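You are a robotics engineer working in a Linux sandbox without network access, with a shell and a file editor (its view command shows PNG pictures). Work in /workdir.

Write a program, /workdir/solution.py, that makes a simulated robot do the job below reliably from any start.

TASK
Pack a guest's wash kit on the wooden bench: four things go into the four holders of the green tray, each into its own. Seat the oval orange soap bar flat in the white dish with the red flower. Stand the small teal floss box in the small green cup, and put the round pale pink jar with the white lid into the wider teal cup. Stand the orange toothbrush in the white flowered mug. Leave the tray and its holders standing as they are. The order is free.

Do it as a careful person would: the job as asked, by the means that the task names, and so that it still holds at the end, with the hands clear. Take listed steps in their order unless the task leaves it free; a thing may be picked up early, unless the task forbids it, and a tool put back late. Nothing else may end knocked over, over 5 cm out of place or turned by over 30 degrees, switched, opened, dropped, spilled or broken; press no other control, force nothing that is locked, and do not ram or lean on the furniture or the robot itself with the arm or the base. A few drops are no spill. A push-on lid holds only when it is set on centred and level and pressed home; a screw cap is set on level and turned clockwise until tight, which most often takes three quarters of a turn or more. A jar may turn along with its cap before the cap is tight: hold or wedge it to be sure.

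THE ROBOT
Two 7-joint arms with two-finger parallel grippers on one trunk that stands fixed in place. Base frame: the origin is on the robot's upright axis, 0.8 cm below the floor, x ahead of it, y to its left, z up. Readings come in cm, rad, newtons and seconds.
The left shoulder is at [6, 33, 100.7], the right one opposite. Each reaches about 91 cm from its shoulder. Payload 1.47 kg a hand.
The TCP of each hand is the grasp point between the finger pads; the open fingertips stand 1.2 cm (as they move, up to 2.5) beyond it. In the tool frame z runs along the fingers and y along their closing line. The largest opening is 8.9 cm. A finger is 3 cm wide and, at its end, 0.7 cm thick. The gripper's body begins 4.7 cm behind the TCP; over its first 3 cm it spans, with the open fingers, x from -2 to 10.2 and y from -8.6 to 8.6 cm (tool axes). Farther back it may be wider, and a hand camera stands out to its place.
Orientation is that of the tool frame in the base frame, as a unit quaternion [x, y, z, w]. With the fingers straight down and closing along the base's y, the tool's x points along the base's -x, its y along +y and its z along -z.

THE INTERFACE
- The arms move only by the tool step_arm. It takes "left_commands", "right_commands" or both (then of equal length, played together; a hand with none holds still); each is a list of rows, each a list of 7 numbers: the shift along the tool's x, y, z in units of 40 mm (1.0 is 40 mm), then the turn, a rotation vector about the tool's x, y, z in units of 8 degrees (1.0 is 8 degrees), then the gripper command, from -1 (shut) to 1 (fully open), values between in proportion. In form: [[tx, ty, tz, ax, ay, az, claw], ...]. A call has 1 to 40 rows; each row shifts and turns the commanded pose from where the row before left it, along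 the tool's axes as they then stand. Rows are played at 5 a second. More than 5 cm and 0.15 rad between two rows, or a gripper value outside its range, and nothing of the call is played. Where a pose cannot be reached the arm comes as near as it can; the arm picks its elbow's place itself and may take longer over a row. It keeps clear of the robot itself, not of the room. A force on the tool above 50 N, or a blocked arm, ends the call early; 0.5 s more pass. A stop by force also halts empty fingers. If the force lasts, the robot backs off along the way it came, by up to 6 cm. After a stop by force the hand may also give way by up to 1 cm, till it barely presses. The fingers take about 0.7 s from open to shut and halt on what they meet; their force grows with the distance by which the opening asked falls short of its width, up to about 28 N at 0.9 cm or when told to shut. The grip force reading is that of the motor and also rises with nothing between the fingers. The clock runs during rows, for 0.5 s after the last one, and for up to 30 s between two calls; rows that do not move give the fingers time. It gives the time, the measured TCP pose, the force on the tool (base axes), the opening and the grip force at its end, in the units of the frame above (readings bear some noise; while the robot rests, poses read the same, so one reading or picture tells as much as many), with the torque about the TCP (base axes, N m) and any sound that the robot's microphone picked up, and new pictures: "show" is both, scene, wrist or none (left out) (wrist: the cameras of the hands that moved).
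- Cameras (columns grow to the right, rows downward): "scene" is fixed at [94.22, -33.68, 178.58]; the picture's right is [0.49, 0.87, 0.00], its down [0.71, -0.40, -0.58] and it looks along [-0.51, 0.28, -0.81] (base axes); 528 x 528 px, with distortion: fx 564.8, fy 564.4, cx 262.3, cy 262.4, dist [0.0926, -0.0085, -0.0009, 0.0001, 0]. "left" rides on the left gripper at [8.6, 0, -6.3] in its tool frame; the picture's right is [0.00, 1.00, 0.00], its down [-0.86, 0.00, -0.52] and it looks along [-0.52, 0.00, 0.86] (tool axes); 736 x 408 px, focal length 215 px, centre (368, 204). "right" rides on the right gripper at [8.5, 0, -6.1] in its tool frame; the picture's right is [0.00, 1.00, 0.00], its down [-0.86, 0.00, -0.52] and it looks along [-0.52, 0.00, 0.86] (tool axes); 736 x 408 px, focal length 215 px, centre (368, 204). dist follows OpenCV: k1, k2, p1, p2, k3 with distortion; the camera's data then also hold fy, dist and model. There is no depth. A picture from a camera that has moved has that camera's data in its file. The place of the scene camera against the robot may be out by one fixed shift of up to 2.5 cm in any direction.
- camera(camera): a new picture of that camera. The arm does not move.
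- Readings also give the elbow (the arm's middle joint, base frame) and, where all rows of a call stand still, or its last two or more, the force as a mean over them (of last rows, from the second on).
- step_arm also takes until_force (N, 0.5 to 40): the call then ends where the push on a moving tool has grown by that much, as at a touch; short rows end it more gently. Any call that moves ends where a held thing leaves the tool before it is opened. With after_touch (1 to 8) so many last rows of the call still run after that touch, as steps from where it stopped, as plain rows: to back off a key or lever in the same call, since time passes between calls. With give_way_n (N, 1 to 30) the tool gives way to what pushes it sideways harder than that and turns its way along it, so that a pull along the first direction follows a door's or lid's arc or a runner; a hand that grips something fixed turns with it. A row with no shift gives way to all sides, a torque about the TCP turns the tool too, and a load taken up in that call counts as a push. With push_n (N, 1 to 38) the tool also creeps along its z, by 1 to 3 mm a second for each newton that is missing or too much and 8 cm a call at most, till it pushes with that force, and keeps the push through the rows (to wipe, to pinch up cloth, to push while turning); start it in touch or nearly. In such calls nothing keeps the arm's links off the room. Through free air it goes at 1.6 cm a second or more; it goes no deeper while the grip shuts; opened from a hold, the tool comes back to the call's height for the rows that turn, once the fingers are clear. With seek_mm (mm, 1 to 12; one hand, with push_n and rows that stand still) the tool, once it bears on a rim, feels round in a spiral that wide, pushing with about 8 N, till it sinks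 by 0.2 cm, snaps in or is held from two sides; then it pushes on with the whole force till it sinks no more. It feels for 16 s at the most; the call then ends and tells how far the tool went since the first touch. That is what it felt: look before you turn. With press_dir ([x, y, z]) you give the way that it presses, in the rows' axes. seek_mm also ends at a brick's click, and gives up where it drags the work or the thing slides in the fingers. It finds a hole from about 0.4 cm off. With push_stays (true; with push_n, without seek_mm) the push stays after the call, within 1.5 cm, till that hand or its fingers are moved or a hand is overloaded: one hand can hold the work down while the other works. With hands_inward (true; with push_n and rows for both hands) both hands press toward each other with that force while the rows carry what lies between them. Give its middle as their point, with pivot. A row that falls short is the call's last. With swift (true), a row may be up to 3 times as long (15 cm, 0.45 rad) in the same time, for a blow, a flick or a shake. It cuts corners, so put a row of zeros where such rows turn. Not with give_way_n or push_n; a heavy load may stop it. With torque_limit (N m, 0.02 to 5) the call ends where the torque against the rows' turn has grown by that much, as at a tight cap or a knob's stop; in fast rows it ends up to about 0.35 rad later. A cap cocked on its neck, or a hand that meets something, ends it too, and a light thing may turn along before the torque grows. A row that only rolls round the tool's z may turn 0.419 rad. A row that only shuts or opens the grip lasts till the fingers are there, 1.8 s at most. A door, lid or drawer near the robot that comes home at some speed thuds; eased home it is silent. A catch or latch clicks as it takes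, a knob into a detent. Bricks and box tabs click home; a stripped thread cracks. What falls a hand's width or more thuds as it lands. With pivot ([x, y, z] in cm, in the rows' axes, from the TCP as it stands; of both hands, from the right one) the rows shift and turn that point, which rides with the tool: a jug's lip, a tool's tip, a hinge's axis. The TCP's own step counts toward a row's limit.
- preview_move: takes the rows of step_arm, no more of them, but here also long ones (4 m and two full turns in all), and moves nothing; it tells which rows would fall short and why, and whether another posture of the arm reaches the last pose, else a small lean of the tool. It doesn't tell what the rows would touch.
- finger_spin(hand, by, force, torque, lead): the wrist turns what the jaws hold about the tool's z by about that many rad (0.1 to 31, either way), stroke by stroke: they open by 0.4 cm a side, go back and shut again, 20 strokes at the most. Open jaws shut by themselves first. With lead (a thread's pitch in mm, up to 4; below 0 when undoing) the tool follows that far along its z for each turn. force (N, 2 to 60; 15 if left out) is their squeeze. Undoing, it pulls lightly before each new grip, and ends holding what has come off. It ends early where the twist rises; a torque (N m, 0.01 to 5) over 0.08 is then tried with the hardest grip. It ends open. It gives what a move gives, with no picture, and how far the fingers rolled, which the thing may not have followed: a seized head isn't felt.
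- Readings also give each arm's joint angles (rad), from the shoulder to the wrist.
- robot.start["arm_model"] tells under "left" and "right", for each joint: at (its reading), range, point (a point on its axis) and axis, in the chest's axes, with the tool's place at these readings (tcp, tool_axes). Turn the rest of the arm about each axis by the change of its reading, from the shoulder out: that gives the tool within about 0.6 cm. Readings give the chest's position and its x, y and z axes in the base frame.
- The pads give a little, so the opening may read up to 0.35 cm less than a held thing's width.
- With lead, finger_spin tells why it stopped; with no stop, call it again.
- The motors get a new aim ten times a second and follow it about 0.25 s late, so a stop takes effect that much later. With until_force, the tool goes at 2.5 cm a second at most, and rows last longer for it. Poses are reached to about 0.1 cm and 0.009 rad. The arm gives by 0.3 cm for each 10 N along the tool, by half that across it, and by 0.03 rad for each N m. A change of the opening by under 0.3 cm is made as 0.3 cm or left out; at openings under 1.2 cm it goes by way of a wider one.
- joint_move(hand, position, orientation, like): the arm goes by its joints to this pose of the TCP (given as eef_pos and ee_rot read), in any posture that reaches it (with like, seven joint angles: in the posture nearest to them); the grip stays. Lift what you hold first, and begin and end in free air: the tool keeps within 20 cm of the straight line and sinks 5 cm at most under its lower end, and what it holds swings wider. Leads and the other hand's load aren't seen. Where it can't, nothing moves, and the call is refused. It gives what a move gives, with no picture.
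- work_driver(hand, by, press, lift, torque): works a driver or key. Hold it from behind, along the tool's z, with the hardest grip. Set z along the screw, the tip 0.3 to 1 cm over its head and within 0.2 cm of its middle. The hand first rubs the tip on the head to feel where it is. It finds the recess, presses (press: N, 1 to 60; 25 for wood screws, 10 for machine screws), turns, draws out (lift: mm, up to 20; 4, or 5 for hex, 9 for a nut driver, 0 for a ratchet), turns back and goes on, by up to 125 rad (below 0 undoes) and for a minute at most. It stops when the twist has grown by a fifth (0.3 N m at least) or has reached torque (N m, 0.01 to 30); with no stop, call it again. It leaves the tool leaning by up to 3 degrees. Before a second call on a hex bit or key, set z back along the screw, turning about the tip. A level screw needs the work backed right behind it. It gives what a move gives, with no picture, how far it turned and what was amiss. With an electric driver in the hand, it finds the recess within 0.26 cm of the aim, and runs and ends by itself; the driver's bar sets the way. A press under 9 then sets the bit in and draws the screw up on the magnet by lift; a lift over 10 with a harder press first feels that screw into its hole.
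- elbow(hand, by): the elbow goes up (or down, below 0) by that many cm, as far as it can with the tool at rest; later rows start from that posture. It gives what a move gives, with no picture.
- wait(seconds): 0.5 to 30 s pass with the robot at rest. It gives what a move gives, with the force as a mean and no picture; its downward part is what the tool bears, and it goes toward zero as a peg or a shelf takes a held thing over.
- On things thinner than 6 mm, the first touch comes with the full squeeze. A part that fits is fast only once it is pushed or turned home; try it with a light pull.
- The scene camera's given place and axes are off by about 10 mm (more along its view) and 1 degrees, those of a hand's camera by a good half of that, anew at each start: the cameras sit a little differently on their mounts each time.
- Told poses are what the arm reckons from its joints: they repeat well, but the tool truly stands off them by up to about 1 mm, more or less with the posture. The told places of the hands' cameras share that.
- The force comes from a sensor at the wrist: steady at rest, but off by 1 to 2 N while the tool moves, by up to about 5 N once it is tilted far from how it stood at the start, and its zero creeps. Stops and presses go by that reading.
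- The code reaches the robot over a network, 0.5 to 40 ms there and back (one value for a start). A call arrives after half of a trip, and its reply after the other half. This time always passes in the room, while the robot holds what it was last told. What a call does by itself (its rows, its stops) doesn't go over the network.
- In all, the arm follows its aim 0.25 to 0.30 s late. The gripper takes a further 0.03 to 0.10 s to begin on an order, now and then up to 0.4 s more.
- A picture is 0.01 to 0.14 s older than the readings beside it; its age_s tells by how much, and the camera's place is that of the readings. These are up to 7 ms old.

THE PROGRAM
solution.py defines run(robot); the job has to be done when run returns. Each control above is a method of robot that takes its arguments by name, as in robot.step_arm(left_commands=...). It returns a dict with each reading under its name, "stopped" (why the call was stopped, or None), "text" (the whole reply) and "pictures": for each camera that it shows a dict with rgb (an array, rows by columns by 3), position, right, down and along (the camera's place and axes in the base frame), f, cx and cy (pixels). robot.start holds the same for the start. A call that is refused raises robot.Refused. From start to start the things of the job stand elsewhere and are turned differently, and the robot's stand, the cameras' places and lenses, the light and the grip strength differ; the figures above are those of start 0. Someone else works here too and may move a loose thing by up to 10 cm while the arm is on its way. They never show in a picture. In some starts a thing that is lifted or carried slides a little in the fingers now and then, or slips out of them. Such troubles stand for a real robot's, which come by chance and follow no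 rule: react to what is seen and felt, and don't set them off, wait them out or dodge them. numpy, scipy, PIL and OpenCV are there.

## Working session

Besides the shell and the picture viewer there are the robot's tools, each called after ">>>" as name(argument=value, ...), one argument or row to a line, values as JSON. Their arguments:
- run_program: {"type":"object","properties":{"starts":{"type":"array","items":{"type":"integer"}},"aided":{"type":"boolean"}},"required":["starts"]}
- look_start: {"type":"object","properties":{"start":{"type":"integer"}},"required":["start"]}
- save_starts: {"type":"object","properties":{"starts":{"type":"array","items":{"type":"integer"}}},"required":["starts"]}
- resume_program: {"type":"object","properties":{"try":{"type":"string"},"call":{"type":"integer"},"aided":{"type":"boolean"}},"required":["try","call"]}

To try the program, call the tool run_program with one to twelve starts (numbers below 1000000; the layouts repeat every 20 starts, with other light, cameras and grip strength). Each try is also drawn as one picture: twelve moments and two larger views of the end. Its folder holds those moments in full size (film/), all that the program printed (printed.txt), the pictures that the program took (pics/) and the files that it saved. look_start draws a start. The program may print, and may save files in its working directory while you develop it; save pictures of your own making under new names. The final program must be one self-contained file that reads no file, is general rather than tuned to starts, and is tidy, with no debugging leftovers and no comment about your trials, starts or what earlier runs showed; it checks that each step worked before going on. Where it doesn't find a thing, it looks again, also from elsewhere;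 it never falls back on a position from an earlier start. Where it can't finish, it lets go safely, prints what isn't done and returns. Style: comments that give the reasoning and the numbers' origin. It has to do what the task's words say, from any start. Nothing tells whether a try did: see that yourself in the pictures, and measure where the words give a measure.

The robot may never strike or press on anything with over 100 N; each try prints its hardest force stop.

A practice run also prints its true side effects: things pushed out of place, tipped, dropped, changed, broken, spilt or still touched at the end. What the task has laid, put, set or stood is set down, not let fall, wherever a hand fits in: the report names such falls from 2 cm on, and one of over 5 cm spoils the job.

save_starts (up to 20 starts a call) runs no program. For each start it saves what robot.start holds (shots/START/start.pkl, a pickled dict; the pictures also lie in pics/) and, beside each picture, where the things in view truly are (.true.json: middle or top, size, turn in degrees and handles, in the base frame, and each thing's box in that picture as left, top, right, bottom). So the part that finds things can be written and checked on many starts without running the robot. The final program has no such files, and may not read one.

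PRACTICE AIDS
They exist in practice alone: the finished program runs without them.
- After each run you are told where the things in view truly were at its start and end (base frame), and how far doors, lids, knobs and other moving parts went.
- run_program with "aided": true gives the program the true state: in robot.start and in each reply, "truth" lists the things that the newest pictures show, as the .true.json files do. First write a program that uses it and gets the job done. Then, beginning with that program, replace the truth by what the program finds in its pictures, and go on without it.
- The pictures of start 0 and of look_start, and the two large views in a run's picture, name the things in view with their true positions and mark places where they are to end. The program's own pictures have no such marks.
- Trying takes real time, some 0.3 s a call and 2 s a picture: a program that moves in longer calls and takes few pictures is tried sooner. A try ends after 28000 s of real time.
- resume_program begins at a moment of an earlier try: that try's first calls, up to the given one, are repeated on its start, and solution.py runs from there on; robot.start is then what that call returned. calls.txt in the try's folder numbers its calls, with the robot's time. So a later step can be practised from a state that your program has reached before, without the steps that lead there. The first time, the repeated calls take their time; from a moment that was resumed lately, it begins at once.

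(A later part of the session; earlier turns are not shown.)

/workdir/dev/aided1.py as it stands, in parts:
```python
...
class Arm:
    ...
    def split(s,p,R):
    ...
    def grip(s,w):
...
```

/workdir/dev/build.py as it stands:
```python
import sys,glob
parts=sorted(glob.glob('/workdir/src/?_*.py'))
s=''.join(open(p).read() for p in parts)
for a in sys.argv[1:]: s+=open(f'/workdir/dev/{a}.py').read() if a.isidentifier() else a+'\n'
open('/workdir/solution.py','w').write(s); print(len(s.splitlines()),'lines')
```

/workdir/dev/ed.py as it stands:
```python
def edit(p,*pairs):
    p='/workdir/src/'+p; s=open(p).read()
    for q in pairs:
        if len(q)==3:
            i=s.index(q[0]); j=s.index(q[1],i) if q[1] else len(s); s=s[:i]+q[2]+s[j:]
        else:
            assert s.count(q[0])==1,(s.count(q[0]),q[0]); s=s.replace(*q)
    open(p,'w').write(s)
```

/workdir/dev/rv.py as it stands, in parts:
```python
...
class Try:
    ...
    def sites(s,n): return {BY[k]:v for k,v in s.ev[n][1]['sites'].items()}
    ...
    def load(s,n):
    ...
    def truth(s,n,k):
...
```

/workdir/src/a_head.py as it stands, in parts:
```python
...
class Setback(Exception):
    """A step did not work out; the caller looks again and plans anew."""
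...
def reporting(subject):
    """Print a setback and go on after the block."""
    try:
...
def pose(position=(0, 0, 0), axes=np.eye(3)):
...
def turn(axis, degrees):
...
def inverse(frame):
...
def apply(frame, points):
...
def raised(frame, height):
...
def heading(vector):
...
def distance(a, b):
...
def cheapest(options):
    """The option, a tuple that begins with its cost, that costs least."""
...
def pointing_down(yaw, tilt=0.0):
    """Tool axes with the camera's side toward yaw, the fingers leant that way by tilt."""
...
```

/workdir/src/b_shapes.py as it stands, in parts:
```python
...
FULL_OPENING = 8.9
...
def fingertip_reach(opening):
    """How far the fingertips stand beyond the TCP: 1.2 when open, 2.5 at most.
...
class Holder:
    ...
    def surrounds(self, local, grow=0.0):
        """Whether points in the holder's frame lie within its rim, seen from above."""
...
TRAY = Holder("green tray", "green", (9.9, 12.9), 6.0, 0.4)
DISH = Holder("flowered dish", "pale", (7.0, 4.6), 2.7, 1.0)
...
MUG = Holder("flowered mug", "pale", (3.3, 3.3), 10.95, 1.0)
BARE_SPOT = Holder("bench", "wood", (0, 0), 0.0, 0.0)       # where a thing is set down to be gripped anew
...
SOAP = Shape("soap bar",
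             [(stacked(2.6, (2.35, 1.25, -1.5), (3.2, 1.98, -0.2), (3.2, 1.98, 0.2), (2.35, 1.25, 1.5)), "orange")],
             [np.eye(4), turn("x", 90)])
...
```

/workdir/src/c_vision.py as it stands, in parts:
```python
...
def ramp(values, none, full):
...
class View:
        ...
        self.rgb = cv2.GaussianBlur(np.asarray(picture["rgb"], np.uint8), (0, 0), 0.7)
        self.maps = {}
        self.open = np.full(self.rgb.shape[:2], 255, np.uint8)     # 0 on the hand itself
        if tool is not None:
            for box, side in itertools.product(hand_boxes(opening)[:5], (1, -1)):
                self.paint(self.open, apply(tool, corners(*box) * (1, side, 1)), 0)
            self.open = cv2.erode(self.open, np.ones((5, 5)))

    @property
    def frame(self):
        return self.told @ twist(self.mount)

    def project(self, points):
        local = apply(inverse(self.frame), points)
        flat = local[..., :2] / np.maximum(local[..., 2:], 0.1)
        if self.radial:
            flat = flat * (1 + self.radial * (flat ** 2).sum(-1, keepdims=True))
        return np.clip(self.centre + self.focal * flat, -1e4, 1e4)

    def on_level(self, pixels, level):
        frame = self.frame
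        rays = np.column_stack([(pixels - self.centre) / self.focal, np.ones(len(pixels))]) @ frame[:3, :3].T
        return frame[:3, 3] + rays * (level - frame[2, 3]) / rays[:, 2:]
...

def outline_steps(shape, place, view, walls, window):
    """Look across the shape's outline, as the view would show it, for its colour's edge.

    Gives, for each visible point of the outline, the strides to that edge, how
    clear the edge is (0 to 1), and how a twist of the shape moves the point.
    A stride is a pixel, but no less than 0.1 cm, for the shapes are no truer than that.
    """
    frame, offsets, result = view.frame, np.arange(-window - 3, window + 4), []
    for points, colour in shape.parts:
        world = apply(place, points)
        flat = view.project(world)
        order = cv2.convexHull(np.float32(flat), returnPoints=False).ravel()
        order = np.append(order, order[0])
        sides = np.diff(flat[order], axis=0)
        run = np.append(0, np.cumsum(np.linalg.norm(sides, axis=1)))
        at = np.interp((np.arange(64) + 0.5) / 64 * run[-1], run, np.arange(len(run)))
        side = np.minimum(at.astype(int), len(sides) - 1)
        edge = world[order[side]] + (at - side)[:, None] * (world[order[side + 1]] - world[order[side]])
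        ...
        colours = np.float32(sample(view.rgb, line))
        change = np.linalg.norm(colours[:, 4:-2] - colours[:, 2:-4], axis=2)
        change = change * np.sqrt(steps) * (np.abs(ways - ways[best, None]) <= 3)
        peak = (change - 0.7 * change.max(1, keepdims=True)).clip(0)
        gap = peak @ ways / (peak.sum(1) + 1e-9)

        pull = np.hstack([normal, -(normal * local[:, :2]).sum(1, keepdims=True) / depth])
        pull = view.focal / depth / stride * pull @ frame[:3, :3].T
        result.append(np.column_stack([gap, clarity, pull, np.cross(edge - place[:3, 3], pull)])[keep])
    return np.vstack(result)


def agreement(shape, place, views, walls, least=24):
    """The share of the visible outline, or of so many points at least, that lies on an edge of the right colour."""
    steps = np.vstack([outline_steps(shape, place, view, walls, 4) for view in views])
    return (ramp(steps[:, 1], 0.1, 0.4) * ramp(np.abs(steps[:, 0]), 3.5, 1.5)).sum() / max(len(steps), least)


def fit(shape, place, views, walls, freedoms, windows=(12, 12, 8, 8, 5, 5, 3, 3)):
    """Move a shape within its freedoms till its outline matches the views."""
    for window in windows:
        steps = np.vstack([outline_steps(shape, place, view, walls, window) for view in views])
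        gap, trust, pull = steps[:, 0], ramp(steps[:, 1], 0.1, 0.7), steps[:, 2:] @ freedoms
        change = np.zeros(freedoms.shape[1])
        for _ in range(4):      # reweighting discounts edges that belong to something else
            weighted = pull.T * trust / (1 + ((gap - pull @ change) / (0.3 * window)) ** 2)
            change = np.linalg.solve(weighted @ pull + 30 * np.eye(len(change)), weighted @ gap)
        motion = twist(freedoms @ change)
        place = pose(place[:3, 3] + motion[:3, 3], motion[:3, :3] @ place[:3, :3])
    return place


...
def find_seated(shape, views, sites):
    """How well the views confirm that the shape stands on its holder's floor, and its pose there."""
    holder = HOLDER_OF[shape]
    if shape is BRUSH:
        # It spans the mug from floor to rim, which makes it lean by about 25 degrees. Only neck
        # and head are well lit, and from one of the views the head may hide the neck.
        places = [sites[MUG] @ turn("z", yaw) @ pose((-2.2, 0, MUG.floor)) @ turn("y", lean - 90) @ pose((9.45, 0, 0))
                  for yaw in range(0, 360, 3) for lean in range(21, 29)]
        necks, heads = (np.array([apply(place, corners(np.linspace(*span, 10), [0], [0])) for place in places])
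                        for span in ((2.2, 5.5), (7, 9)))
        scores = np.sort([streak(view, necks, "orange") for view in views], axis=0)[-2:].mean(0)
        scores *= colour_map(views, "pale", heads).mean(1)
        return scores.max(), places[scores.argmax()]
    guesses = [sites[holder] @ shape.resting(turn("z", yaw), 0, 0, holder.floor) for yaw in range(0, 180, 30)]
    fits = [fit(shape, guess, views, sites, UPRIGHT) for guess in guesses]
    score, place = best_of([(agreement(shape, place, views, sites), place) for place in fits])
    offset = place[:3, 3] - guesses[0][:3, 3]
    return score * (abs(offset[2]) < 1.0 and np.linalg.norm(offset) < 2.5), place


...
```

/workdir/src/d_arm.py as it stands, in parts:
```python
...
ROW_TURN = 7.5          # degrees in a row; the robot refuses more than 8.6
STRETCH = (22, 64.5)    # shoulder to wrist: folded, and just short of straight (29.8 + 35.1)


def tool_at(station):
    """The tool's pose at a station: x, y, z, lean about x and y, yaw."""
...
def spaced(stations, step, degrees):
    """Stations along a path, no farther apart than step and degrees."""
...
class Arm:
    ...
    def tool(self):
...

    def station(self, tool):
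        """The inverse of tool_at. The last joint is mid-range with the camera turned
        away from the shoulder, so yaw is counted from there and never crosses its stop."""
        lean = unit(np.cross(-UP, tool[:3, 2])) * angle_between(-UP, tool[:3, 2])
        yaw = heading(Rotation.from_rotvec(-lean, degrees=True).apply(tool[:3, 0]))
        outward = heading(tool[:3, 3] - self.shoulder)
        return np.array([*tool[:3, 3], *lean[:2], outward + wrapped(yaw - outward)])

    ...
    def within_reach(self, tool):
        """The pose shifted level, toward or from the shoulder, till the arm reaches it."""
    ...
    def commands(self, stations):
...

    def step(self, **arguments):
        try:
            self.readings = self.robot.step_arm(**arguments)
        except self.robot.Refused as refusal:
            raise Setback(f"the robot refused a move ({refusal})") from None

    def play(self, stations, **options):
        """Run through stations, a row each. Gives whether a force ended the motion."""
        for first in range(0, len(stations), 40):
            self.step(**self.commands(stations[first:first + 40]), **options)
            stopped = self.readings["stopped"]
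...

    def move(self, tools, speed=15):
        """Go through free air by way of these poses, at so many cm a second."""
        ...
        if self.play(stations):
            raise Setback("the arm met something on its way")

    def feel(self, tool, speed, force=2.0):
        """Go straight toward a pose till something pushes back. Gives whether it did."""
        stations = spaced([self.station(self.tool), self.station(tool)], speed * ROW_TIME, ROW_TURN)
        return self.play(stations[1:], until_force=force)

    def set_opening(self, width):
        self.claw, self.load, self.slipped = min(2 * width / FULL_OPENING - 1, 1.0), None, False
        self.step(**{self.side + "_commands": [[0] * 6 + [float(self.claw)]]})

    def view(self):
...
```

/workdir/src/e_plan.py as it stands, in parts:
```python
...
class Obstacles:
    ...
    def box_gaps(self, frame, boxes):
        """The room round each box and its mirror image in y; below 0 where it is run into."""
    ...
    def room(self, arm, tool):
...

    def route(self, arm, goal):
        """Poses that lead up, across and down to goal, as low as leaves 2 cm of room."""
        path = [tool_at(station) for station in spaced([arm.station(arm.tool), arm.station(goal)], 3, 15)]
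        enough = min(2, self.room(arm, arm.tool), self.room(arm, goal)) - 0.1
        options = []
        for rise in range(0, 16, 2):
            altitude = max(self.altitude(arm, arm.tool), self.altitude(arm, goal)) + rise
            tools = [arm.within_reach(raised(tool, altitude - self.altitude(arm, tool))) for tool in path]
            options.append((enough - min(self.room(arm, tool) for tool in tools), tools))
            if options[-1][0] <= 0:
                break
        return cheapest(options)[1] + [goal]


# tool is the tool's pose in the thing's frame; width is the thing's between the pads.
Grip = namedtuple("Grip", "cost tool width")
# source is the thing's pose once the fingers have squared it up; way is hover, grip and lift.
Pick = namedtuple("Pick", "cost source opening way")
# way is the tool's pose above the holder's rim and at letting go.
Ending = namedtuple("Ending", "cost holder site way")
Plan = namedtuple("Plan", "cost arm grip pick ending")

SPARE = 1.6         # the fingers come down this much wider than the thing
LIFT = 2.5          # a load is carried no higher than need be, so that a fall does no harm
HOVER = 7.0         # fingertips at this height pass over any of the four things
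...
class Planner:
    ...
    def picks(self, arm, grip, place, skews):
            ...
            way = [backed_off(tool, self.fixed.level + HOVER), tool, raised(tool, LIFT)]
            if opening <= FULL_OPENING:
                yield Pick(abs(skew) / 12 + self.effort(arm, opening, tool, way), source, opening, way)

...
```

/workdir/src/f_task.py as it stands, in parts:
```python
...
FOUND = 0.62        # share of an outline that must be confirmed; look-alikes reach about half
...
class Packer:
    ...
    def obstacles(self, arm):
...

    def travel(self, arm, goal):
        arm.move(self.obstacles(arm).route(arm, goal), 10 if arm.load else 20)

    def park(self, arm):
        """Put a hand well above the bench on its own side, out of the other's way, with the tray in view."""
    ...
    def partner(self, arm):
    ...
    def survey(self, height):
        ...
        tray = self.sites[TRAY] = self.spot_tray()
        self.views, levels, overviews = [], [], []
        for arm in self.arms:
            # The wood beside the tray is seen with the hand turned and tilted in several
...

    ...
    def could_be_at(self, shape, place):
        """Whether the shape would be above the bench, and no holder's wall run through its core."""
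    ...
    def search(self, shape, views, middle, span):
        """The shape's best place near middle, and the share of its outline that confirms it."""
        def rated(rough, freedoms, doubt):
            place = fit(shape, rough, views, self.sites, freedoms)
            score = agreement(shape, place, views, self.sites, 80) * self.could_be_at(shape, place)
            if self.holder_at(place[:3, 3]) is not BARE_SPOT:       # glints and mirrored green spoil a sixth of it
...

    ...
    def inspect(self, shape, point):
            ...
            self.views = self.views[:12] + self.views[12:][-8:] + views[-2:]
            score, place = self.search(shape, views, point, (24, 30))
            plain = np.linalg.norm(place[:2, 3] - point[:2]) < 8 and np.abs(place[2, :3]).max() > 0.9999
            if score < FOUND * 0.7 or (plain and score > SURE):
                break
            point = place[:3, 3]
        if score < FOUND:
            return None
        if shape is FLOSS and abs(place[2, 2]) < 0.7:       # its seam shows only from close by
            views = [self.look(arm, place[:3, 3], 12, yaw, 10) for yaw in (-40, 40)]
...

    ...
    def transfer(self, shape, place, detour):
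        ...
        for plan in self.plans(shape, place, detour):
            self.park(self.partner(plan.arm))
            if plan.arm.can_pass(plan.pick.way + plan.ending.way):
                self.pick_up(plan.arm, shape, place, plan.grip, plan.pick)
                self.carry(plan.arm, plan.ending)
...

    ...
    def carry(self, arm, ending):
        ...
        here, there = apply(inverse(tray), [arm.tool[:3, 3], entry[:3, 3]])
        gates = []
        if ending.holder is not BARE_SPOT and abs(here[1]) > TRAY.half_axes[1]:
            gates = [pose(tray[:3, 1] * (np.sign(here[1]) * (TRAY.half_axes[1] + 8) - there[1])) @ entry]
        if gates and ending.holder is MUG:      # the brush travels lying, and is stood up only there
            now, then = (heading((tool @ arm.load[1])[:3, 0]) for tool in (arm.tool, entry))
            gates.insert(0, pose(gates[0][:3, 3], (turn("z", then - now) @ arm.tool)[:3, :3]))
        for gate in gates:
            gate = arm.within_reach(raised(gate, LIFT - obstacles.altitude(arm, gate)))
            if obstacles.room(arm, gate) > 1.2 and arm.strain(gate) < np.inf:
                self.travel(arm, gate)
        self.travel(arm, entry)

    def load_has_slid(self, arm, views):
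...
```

```bash
cd /workdir && cp -r src src_016 && cd dev && cat > e1.py <<'E'
from ed import edit
edit('e_plan.py',
('    def route(self, arm, goal):','# tool is the tool\'s pose in', '''    def route(self, arm, goal):
        """Poses that lead up, across and down to goal, as low as leaves 2 cm of room.

        Round an end that has less, the room must grow by 1 cm for each 2 cm away from it.
        """
        ends = [(tool, self.room(arm, tool)) for tool in (arm.tool, goal)]
        path = [tool_at(station) for station in spaced([arm.station(arm.tool), arm.station(goal)], 2, 10)]

        def lack(tool):
            wanted = min(2, *(room + distance(tool, end) / 2 for end, room in ends))
            return max(wanted - 0.1 - self.room(arm, tool), 0)

        options = []
        for rise in range(0, 22, 2):
            altitude = max(self.altitude(arm, end) for end, _ in ends) + rise
            tools = [arm.within_reach(raised(tool, altitude - self.altitude(arm, tool))) for tool in path]
            # Whatever the height, the ways up and down are the same.
            options.append((sum(lack(tool) for tool in tools[1:-1]), tools))
            if options[-1][0] == 0:
                break
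        return cheapest(options)[1] + [goal]


'''))
edit('d_arm.py',
('(29.8 + 35.1)\n','(29.8 + 35.1)\nPLAIN_POSTURE = [0, 0, 0, 1.6, 0, 1.5, 0]       # elbow up, and the joints that roll mid-range\n'),
('''    def station(self, tool):''','''    @property
    def twisted(self):
        """Whether upper arm or forearm has rolled by over a quarter turn, as it may when the
        hand leans far. From there the arm would soon run into the limits of its joints."""
        return np.abs(self.readings[self.side + "_joint angles"])[[2, 4]].max() > 1.6

    def station(self, tool):'''),
('''    def step(self, **arguments):
        try:
            self.readings = self.robot.step_arm(**arguments)
''','''    def order(self, control, **arguments):
        try:
            self.readings = control(**arguments)
'''),
('''self.step(**self.commands(''','''self.order(self.robot.step_arm, **self.commands('''),
('''self.step(**{self.side''','''self.order(self.robot.step_arm, **{self.side'''),
('''            raise Setback("the arm met something on its way")
''','''            raise Setback("the arm met something on its way")
        if distance(self.tool, tools[-1]) > 1.5:
            raise Setback("the arm fell short of its goal")

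    def unwind(self, tool):
        self.order(self.robot.joint_move, hand=self.side, position=tool[:3, 3].tolist(),
                   orientation=Rotation.from_matrix(tool[:3, :3]).as_quat().tolist(), like=PLAIN_POSTURE)
'''))
edit('f_task.py',
('''    def travel(self, arm, goal):
''','''    def untwist(self, arm):
        """Bring an empty arm back to its plain posture. The hand may swing by 20 cm and sink
        by 5 as it unwinds, so this is done well above the 19 cm of the standing brush."""
        if arm.twisted and not arm.load:
            aloft = pose((42, 30 * arm.sign, self.level + 34)) @ pointing_down(0, 30)
            with reporting(f"The {arm.side} hand"):
                arm.move(self.obstacles(arm).route(arm, aloft), 20)
            if arm.twisted and arm.tool[2, 3] > self.level + 25:
                arm.unwind(aloft)

    def travel(self, arm, goal):
        self.untwist(arm)
'''),
('''            self.park(self.partner(plan.arm))
''','''            self.park(self.partner(plan.arm))
            self.untwist(plan.arm)
'''),
('agreement(shape, place, views, self.sites, 80) * self.could_be_at(shape, place)','agreement(shape, place, views, self.sites, 80 * len(shape.parts)) * self.could_be_at(shape, place)'),
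)
s=open('/workdir/src/c_vision.py').read()
i=s.index('def outline_steps'); j=s.index('def fit(')
old=s[i:j]
head,body=old.split('    for points, colour in shape.parts:\n')
body=body[:body.index('    return np.vstack(result)')]
body=''.join(l[4:] if l.strip() else l for l in body.splitlines(True))
body=body.replace('result.append(np.column_stack([gap, clarity, pull, np.cross(edge - place[:3, 3], pull)])[keep])','return np.column_stack([gap, clarity, pull, np.cross(edge - place[:3, 3], pull)])[keep]')
head=head.replace('outline_steps(shape,','outline_steps(part,').replace("the shape's outline","a part's outline").replace('a twist of the shape','a twist of the part').replace('frame, offsets, result = view.frame, np.arange(-window - 3, window + 4), []','points, colour = part\n    frame, offsets = view.frame, np.arange(-window - 3, window + 4)')
new=head+body+'''

def agreement(shape, place, views, walls, least=24):
    """The share of the visible outline that lies on an edge of the right colour.

    So many points at least, shared evenly among the parts, count as visible.
    """
    confirmed, count = 0, 0
    for part in shape.parts:
        steps = np.vstack([outline_steps(part, place, view, walls, 4) for view in views])
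        confirmed += ramp(steps[:, 1], 0.1, 0.4) @ ramp(np.abs(steps[:, 0]), 3.5, 1.5)
        count += max(len(steps), least / len(shape.parts))
    return confirmed / count


'''
s=s[:i]+new+s[j:]
s=s.replace('steps = np.vstack([outline_steps(shape, place, view, walls, window) for view in views])','steps = np.vstack([outline_steps(part, place, view, walls, window) for view in views for part in shape.parts])')
open('/workdir/src/c_vision.py','w').write(s)
E
python e1.py && cd .. && python dev/build.py && cat dev/ev.py | head -30; grep -n "soap" runs/016_start131/out.txt | sed -n 5,22p | cut -c1-170; grep -n "tooth" runs/016_start134/out.txt | cut -c1-150 | head -40
```

```text
1562 lines
import sys,time; sys.path.insert(0,'/workdir/dev')
from lg import *
for f in sorted(glob.glob('/workdir/src/?_*.py')): exec(compile(open(f).read(),f,'exec'))
def tool(r,side): return pose(r[side+'_eef_pos'],Rotation.from_quat(r[side+'_ee_rot']).as_matrix())
def views(run,st,side,m=None):
    m=np.zeros(6) if m is None else m; c=np.zeros(2)
    V=[View(p[2],m,c,tool(p[3],side),p[3][side+'_gripper_width']) for p in pics(run,st) if p[1]==side]
    balance_colours(V[:6]); return V
def crop(v,shape,X,size=260,pad=1.6,cls=None):
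    uv=v.project(apply(X,shape.points)); c=(uv.min(0)+uv.max(0))/2; s=size/(np.ptp(uv,axis=0).max()*pad)
    A=np.array([[s,0,size/2-s*c[0]],[0,s,size/2-s*c[1]]])
    src=v.rgb[...,::-1] if cls is None else cv2.cvtColor(np.uint8(255*v.match(cls,lattice(np.arange(v.rgb.shape[1]),np.arange(v.rgb.shape[0])).transpose(1,0,2)))&v.open,cv2.COLOR_GRAY2BGR)
    im=cv2.warpAffine(src,A,(size,size),flags=cv2.INTER_CUBIC)
    for pts,_ in shape.parts:
        h=cv2.convexHull(np.int32(16*(v.project(apply(X,pts))*s+A[:,2]))); cv2.polylines(im,[h],True,(255,0,255),1,cv2.LINE_AA,4)
    return im
NAMES={SOAP:'honey soap bar',FLOSS:'dental floss box',JAR:'lip balm jar',BRUSH:'toothbrush',GREEN_CUP:'dosing cup',TEAL_CUP:'mixing cup',MUG:'flowered tooth mug',DISH:'flowered soap dish',TRAY:'peg tray'}
if __name__=='__main__':
  ims=[]
  for st in (2,6,9,10,13,16):
    T=truth(6,st); J=T['lip balm jar']; z0=J['foot_top_z'][0]; tray=pose([*J['centre'][:2],z0])@turn('z',J['yaw']+90)@pose([5.9,-23,0])
    def err(k,X):
        if NAMES[k] not in T: return '?'
        t=T[NAMES[k]]; return f"{X[:2,3]-t['centre'][:2]}"+(f" {(heading(X[:3,0])-t['yaw']+90)%(360 if k is BRUSH else 180)-90:.0f}" if k in(SOAP,FLOSS,BRUSH,DISH) else '')
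    for side,sg in (('left',1),('right',-1)):
        V=views(6,st,side); z=calibrate(V[:6],tray[:3,3]+[0,sg*25,1.5]); tray[2,3]=z; line=f'{st} {side} dz {z-z0:.2f}'
        t0=time.time()
        for cup in CUPS:
            X,s=find_rim(cup,[V[5]],tray[:3,3],10); line+=f' | {cup.colour} {err(cup,X)} {s:.2f}'
        X=likely_places(DISH_SHAPE,[V[5]],tray[:3,3],z+.45,(12,14),1)[0][1]; X=fit(DISH_SHAPE,X,[V[5]],{TRAY:tray},ON_A_TOP); line+=f' | dish {err(DISH,X)} {agreement(DISH_SHAPE,X,[V[5]],{TRAY:tray}):.2f}\n    '
28:[96 160s] confirm soap bar 0.78 shift 0.17 [61.14 47.4  86.78] err [ 0.14 -0.1  -0.02] dyaw 1 tilt 0
30:[101 172s] DROP soap bar [-4.61  5.09 10.57] -> [-5.18  2.68  2.52] tilt 0
31:The soap bar: it slipped from the fingers.
32:[106 178s] seated soap bar 0.00 [55.46 10.23 87.7 ] err [-0.04 -0.07 -0.1 ] dyaw 0 tilt 0
33:[110 183s] seated soap bar 0.00 [55.46 10.24 87.7 ] err [-0.04 -0.06 -0.1 ] dyaw 1 tilt 0
34:[114 187s] search soap bar 1.18 [55.46 10.27 87.78] err [-0.04 -0.03 -0.02] dyaw 1 tilt 0
35:[116 192s] plan soap bar right 10.4 w4.0 (93,0,60)
36:[119 200s] confirm soap bar 0.99 shift 0.13 [55.59 10.3  87.78] err [ 0.09  0.   -0.02] dyaw 1 tilt 0
37:[123 205s] confirm soap bar 0.97 shift 0.15 [55.47 10.39 87.78] err [-0.03  0.09 -0.02] dyaw 1 tilt 0
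38:The soap bar: the fingers did not close on it as planned.
40:[131 227s] seated soap bar 0.00 [56.24 10.37 87.6 ] err [-0.06 -0.03 -0.2 ] dyaw 1 tilt 0
41:[135 231s] seated soap bar 0.00 [56.22 10.36 87.68] err [-0.08 -0.04 -0.12] dyaw 2 tilt 0
42:[139 236s] search soap bar 1.15 [56.24 10.38 87.78] err [-0.06 -0.02 -0.02] dyaw 0 tilt 0
43:[140 236s] plan soap bar left 6.4 w4.0 (5,0,49)
44:[143 241s] confirm soap bar 0.99 shift 0.04 [56.19 10.38 87.78] err [-0.11 -0.02 -0.02] dyaw 0 tilt 0
45:[147 246s] confirm soap bar 0.87 shift 0.21 [56.02 10.5  87.78] err [-0.28  0.1  -0.02] dyaw 0 tilt 0
46:[149 250s] SLID soap bar [ 0.54  0.18 -0.39] tilt 7 vs 0 w 3.96
48:[150 255s] SLID soap bar [ 0.57  0.16 -0.42] tilt 7 vs 0 w 3.96
5:[29 62s] search toothbrush 0.87 [ 71.38 -15.47  86.  ] err [-0.02 -0.17 -0.2 ] dyaw -0 tilt 0
85:[281 427s] search toothbrush 0.91 [ 71.38 -15.46  86.  ] err [-0.02 -0.16 -0.2 ] dyaw -0 tilt 0
86:[282 427s] plan toothbrush right 7.3 w0.8 (35,8,62)
87:[285 433s] confirm toothbrush 0.86 shift 0.10 [ 71.48 -15.42  86.  ] err [ 0.08 -0.12 -0.2 ] dyaw -0 tilt 0
88:[289 439s] confirm toothbrush 0.83 shift 0.06 [ 71.46 -15.36  86.  ] err [ 0.06 -0.06 -0.2 ] dyaw -0 tilt 0
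90:[295 451s] DROP toothbrush [  6.14 -17.94  26.51] -> [ 16.39 -18.57   0.58] tilt 179
91:The toothbrush: it slipped from the fingers.
92:[300 458s] search toothbrush 0.79 [ 77.1  -11.63  86.  ] err [-0.   -0.13 -0.  ] dyaw 0 tilt 179
93:[304 464s] search toothbrush 0.73 [ 77.11 -11.61  86.  ] err [ 0.01 -0.11 -0.  ] dyaw 0 tilt 179
94:[308 472s] search toothbrush 0.59 [ 77.19 -11.58  86.  ] err [ 0.09 -0.08 -0.  ] dyaw 0 tilt 179
95:[312 480s] search toothbrush 0.45 [ 73.37 -14.01  86.  ] err [-3.73 -2.51 -0.  ] dyaw 1 tilt 179
96:[316 485s] search toothbrush 0.62 [ 75.3  -12.75  86.  ] err [-1.8  -1.25 -0.  ] dyaw 1 tilt 179
97:[320 494s] search toothbrush 0.57 [ 77.15 -11.64  86.  ] err [ 0.05 -0.14 -0.  ] dyaw -0 tilt 179
98:[324 502s] search toothbrush 0.58 [ 77.11 -11.61  86.  ] err [ 0.01 -0.11 -0.  ] dyaw 1 tilt 179
99:[328 508s] search toothbrush 0.61 [ 77.11 -11.59  86.  ] err [ 0.01 -0.09 -0.  ] dyaw 0 tilt 179
100:[332 515s] search toothbrush 0.61 [ 77.15 -11.59  86.  ] err [ 0.05 -0.09 -0.  ] dyaw 0 tilt 179
101:[337 528s] search toothbrush 0.44 [ 68.92 -12.28  86.  ] err [-8.18 -0.78 -0.  ] dyaw 67 tilt 179
102:[342 538s] search toothbrush 0.91 [ 77.12 -11.59  86.  ] err [ 0.02 -0.09 -0.  ] dyaw 0 tilt 179
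103:[346 544s] search toothbrush 0.70 [ 77.15 -11.61  86.  ] err [ 0.05 -0.11 -0.  ] dyaw 0 tilt 179
104:[347 544s] plan toothbrush right 4.1 w1.1 (17,30,51)
105:[350 552s] confirm toothbrush 0.78 shift 0.26 [ 77.36 -11.46  86.  ] err [ 0.26  0.04 -0.  ] dyaw 0 tilt 179
106:[354 558s] confirm toothbrush 0.76 shift 0.07 [ 77.42 -11.41  86.  ] err [ 0.32  0.09 -0.  ] dyaw 0 tilt 179
110:[369 579s] search toothbrush 0.88 [ 54.32 -31.57  86.  ] err [-10.98  -0.27  -0.  ] dyaw 1 tilt 179
111:[373 584s] search toothbrush 0.88 [ 65.23 -31.4   86.  ] err [-0.07 -0.1  -0.  ] dyaw 0 tilt 179
112:[377 589s] search toothbrush 0.88 [ 65.19 -31.41  86.  ] err [-0.11 -0.11 -0.  ] dyaw 0 tilt 179
113:[378 589s] plan toothbrush right 4.2 w0.8 (-1,0,57)
114:[381 593s] confirm toothbrush 0.86 shift 0.36 [ 64.83 -31.4   86.  ] err [-0.47 -0.1  -0.  ] dyaw 0 tilt 179
115:[385 600s] confirm toothbrush 0.86 shift 0.08 [ 64.76 -31.38  86.  ] err [-0.54 -0.08 -0.  ] dyaw 0 tilt 179
119:[404 636s] seated toothbrush 1.00 [66.44 -0.59 94.98] err [-0.36 -0.19 -0.22] dyaw -1 tilt 114
153:[514 804s] seated toothbrush 1.00 [66.44 -0.59 94.98] err [-0.26 -0.19 -0.22] dyaw -1 tilt 114
157:[534 834s] seated toothbrush 1.00 [66.44 -0.59 94.98] err [-0.26 -0.19 -0.22] dyaw -1 tilt 114
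161:Done: the toothbrush is in the flowered mug.
```

```bash
cd /workdir/dev && cat > t3.py <<'E'
from rv import *
np.set_printoptions(precision=2,suppress=True,linewidth=200)
T=Try(16,131)
for n in list(range(118,128))+list(range(144,151)):
    name,k,r=T.L[n-1]; side='right' if n<130 else 'left'
    if 'time_s' not in r: continue
    s,d=T.truth(n,SOAP),T.truth(n,DISH)
    print(n,name,tool(r,side)[:3,3],'yaw',round(heading(tool(r,side)[:3,0])),r[side+'_gripper_width'],r[side+'_contact_force'],(r['stopped'] or '')[:20],'soap',s['centre'],s['yaw'],s['tilt'],'dish',d['centre'],d['yaw'],d['tilt'])
ims=[cv2.resize(cv2.imread(T.files[n]),None,fx=.75,fy=.75) for n in (114,119,123,143)]
cv2.imwrite('/workdir/view/a.png',np.vstack([np.hstack(ims[:2]),np.hstack(ims[2:])]))
E
python t3.py
```

```text
118 step_arm [55.53 10.27 94.62] yaw 134 7.4 [0.5, 0.1, 0.3]  soap [55.5, 10.3, 87.8] 102.0 0 dish [56.1, 12.6, 86.9] 1.0 0
120 step_arm [55.63 10.32 94.87] yaw 135 7.4 [0.3, 0.0, 0.5]  soap [55.5, 10.3, 87.8] 102.0 0 dish [56.1, 12.6, 86.9] 1.0 0
121 step_arm [55.63 10.33 90.56] yaw 134 7.4 [0.2, 0.0, 0.5]  soap [55.5, 10.3, 87.8] 102.0 0 dish [56.1, 12.6, 86.9] 1.0 0
122 step_arm [55.61 10.33 89.55] yaw 135 7.4 [0.2, -0.2, 0.6]  soap [55.5, 10.3, 87.8] 102.0 0 dish [56.1, 12.6, 86.9] 1.0 0
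124 step_arm [55.62 10.26 89.62] yaw 135 4.51 [-0.1, -0.9, 2.7]  soap [56.2, 10.1, 88.1] 132.0 11 dish [57.2, 13.5, 86.9] 2.0 0
125 step_arm [55.55 10.24 89.53] yaw 135 5.52 [0.5, 0.2, 0.0]  soap [56.3, 10.4, 87.8] 129.0 0 dish [57.2, 13.5, 86.9] 2.0 0
126 step_arm [ 55.57  10.25 100.73] yaw 135 5.52 [0.3, 0.1, 0.1]  soap [56.3, 10.4, 87.8] 129.0 0 dish [57.2, 13.5, 86.9] 2.0 0
127 step_arm [ 46.59 -30.3  109.16] yaw -22 5.52 [0.5, 0.1, 0.1]  soap [56.3, 10.4, 87.8] 129.0 0 dish [57.2, 13.5, 86.9] 2.0 0
144 step_arm [56.25 10.41 94.78] yaw -19 7.4 [-0.6, -0.3, -0.3]  soap [56.3, 10.4, 87.8] 129.0 0 dish [57.2, 13.5, 86.9] 2.0 0
145 step_arm [56.22 10.34 90.62] yaw -19 7.4 [-0.6, 0.1, 0.2]  soap [56.3, 10.4, 87.8] 129.0 0 dish [57.2, 13.5, 86.9] 2.0 0
146 step_arm [56.13 10.4  89.55] yaw -19 7.4 [-0.7, 0.1, -0.3]  soap [56.3, 10.4, 87.8] 129.0 0 dish [57.2, 13.5, 86.9] 2.0 0
148 step_arm [56.29 10.2  90.2 ] yaw -19 3.96 [-2.2, -0.2, 7.2]  soap [56.7, 10.1, 88.2] 155.0 7 dish [56.3, 13.6, 87.4] 24.0 8
149 step_arm [56.15 10.35 92.13] yaw -19 3.96 [-0.4, 0.1, -1.0]  soap [56.5, 10.2, 90.1] 156.0 7 dish [56.3, 13.7, 86.9] 25.0 0
150 step_arm [66.29 33.82 90.4 ] yaw 0 3.96 [-0.3, -0.2, -0.4]  soap [66.7, 33.8, 88.4] 175.0 7 dish [56.3, 13.7, 86.9] 25.0 0
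```

View /workdir/view/a.png

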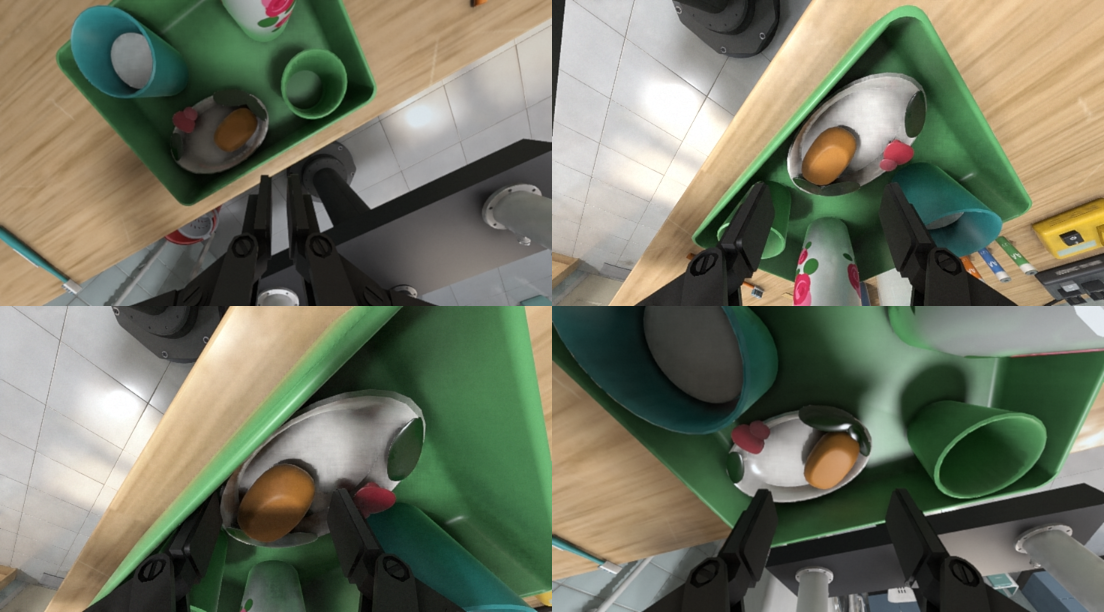

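```bash
cd /workdir/dev && cat > e2.py <<'E'
from ed import edit
edit('f_task.py',
('''        views = []
        for bearing in (90, 0, 60):''','''        views, found = [], []
        for bearing in (90, 0, 60):'''),
('''            score, place = self.search(shape, views, point, (24, 30))
''','''            score, place = self.search(shape, views, point, (24, 30))
            found.append((score, place))
'''),
('''        if score < FOUND:
            return None
''','''        if np.mean([score for score, where in found if distance(where, place) < 1]) < FOUND:
            return None
'''),
('        gates = []\n','            gate = arm.within_reach(raised(gate','''        gates = []
        if ending.holder is not BARE_SPOT and not TRAY.surrounds(here):
            # From behind the tray, the way leads round its corner.
            behind = abs(here[1]) < TRAY.half_axes[1]
            side = np.sign(there[1] if behind else here[1]) * (TRAY.half_axes[1] + 8)
            spots = [apply(tray, (x, side, 0)) for x in ((here[0], there[0]) if behind else (there[0],))]
            gates = [pose(spot, entry[:3, :3]) for spot in spots]
            if ending.holder is MUG:        # the brush travels lying, and is stood up only there
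                now, then = (heading((tool @ arm.load[1])[:3, 0]) for tool in (arm.tool, entry))
                gates[:-1] = [pose(spot, (turn("z", then - now) @ arm.tool)[:3, :3]) for spot in spots]
        for gate in gates:
'''))
edit('e_plan.py',
('''            if opening <= FULL_OPENING:
''','''            # Nothing else, such as the dish's rim, may get between the closing fingers.
            between = np.array([[(-1.5, 1.5), (-opening / 2, opening / 2), (-2, fingertip_reach(grip.width))]])
            if opening <= FULL_OPENING and self.fixed.box_gaps(tool, between)[0] > -0.15:
'''))
E
python e2.py; grep -h "seated soap\|seated jar\|seated floss" ../runs/01[2356]*/out.txt | python -c "
import sys,re,collections
D=collections.defaultdict(list)
for l in sys.stdin:
    m=re.search(r'seated (\w+).*? (\d\.\d\d) \[.*?\] err \[(.*?)\].*tilt (\d+)',l)
    if m and float(m[2])>.62: D[m[1]].append([float(m[2]),*map(float,m[3].split()),float(m[4])])
import numpy as np
for k,v in D.items(): v=np.array(v); print(k,len(v),v.min(0),v.max(0))
"
```

```text
jar 39 [ 0.81 -0.22 -0.16 -0.99  0.  ] [9.5e-01 1.6e-01 9.0e-02 3.5e-01 1.8e+02]
soap 43 [ 0.88 -0.19 -0.08 -0.42  0.  ] [ 1.0e+00  1.2e-01  9.0e-02 -1.1e-01  1.8e+02]
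floss 44 [ 0.63 -0.11 -0.18 -0.15  0.  ] [8.9e-01 9.0e-02 1.0e-01 2.4e-01 1.8e+02]
```

```bash
cd /workdir/dev && cat > e3.py <<'E'
from ed import edit
edit('c_vision.py',
('''    offset = place[:3, 3] - guesses[0][:3, 3]
    return score * (abs(offset[2]) < 1.0 and np.linalg.norm(offset) < 2.5), place
''','''    # Any nearer than 0.8 cm to the dish's rim, the soap would ride up its slope.
    inside = holder.surrounds(apply(inverse(sites[holder]) @ place, shape.points), -0.8 if holder is DISH else 0.8)
    return score * (inside.all() and -1.5 < place[2, 3] - guesses[0][2, 3] < 1.0), place
'''))
E
python e3.py; cat mc.py | head -50; cd ..; python dev/build.py trace drop "_WHEN={FLOSS:(.9,10,32),JAR:(.7,12,28),SOAP:(.8,16,40),BRUSH:(.9,20,55)}"
```

```text
from plan_ev import *
CL=pickle.load(open('/workdir/dev/clutters.pkl','rb'))
def scene(i):
    P=layout(i); c,b=CL[i%len(CL)]; tr=P.sites[TRAY]; P.clutter=apply(tr,c); P.bare=apply(tr,b); return P
def desc(p):
    if p is None: return 'NONE'
    a=p.arm; o=f'{"F" if p.ending.holder is BARE_SPOT else ""}{a.side[0]} {p.cost:.1f} w{p.grip.width:.1f}'
    for t in (p.pick.way[1],p.ending.way[1]):
        s=a.station(t); o+=f' ({s[5]-heading(t[:3,3]-a.shoulder):.0f},{np.degrees(np.arcsin(t[2,0])):.0f},{a.stretch(t):.0f})'
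    return o
if __name__=='__main__':
  mode=sys.argv[1]; rng=np.random.default_rng(0); res={}
  for i in range(20):
    P=scene(i); o=f'{i}'; t=time.time(); tr=P.sites[TRAY]
    for sh,h in HOLDER_OF.items():
        X0=P.places[sh]
        if mode=='plain': o+=' | '+desc(next(P.plans(sh,X0,3),None)); continue
        if mode=='fall' and sh not in (FLOSS,JAR): continue
        tree=cKDTree(np.vstack([P.fixed_points(sh),P.clutter])[:,:2])
        for k in range(int(sys.argv[2])):
            for _ in range(200):
                a=rng.uniform(0,6.28); d=rng.uniform(4,10)
                R=turn('z',rng.uniform(-25,25))@X0 if mode=='move' else turn('z',rng.uniform(0,360))@sh.rests[1]
                X=sh.resting(R,*(X0[:2,3]+d*np.array([np.cos(a),np.sin(a)])),P.level); q=apply(inverse(tr),X[:3,3])
                if tree.query(apply(X,sh.filling)[:,:2])[0].min()>1 and q[0]>-11 and not TRAY.surrounds(q): break
            p=next(P.plans(sh,X,3),None); kind='none' if p is None else ('fetch' if p.ending.holder is BARE_SPOT else 'direct')+('+' if p.cost>14 else '')
            res[sh.name,kind]=res.get((sh.name,kind),0)+1
            if p is None or p.cost>14: print(i,sh.name,X[:2,3].round(),'tray',q[:2].round(),'yaw',round(heading(X[:3,0 if mode=='move' else 2])),desc(p))
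    if mode=='plain': print(o,f'{time.time()-t:.0f}s')
  print(sorted(res.items()))
1675 lines
```

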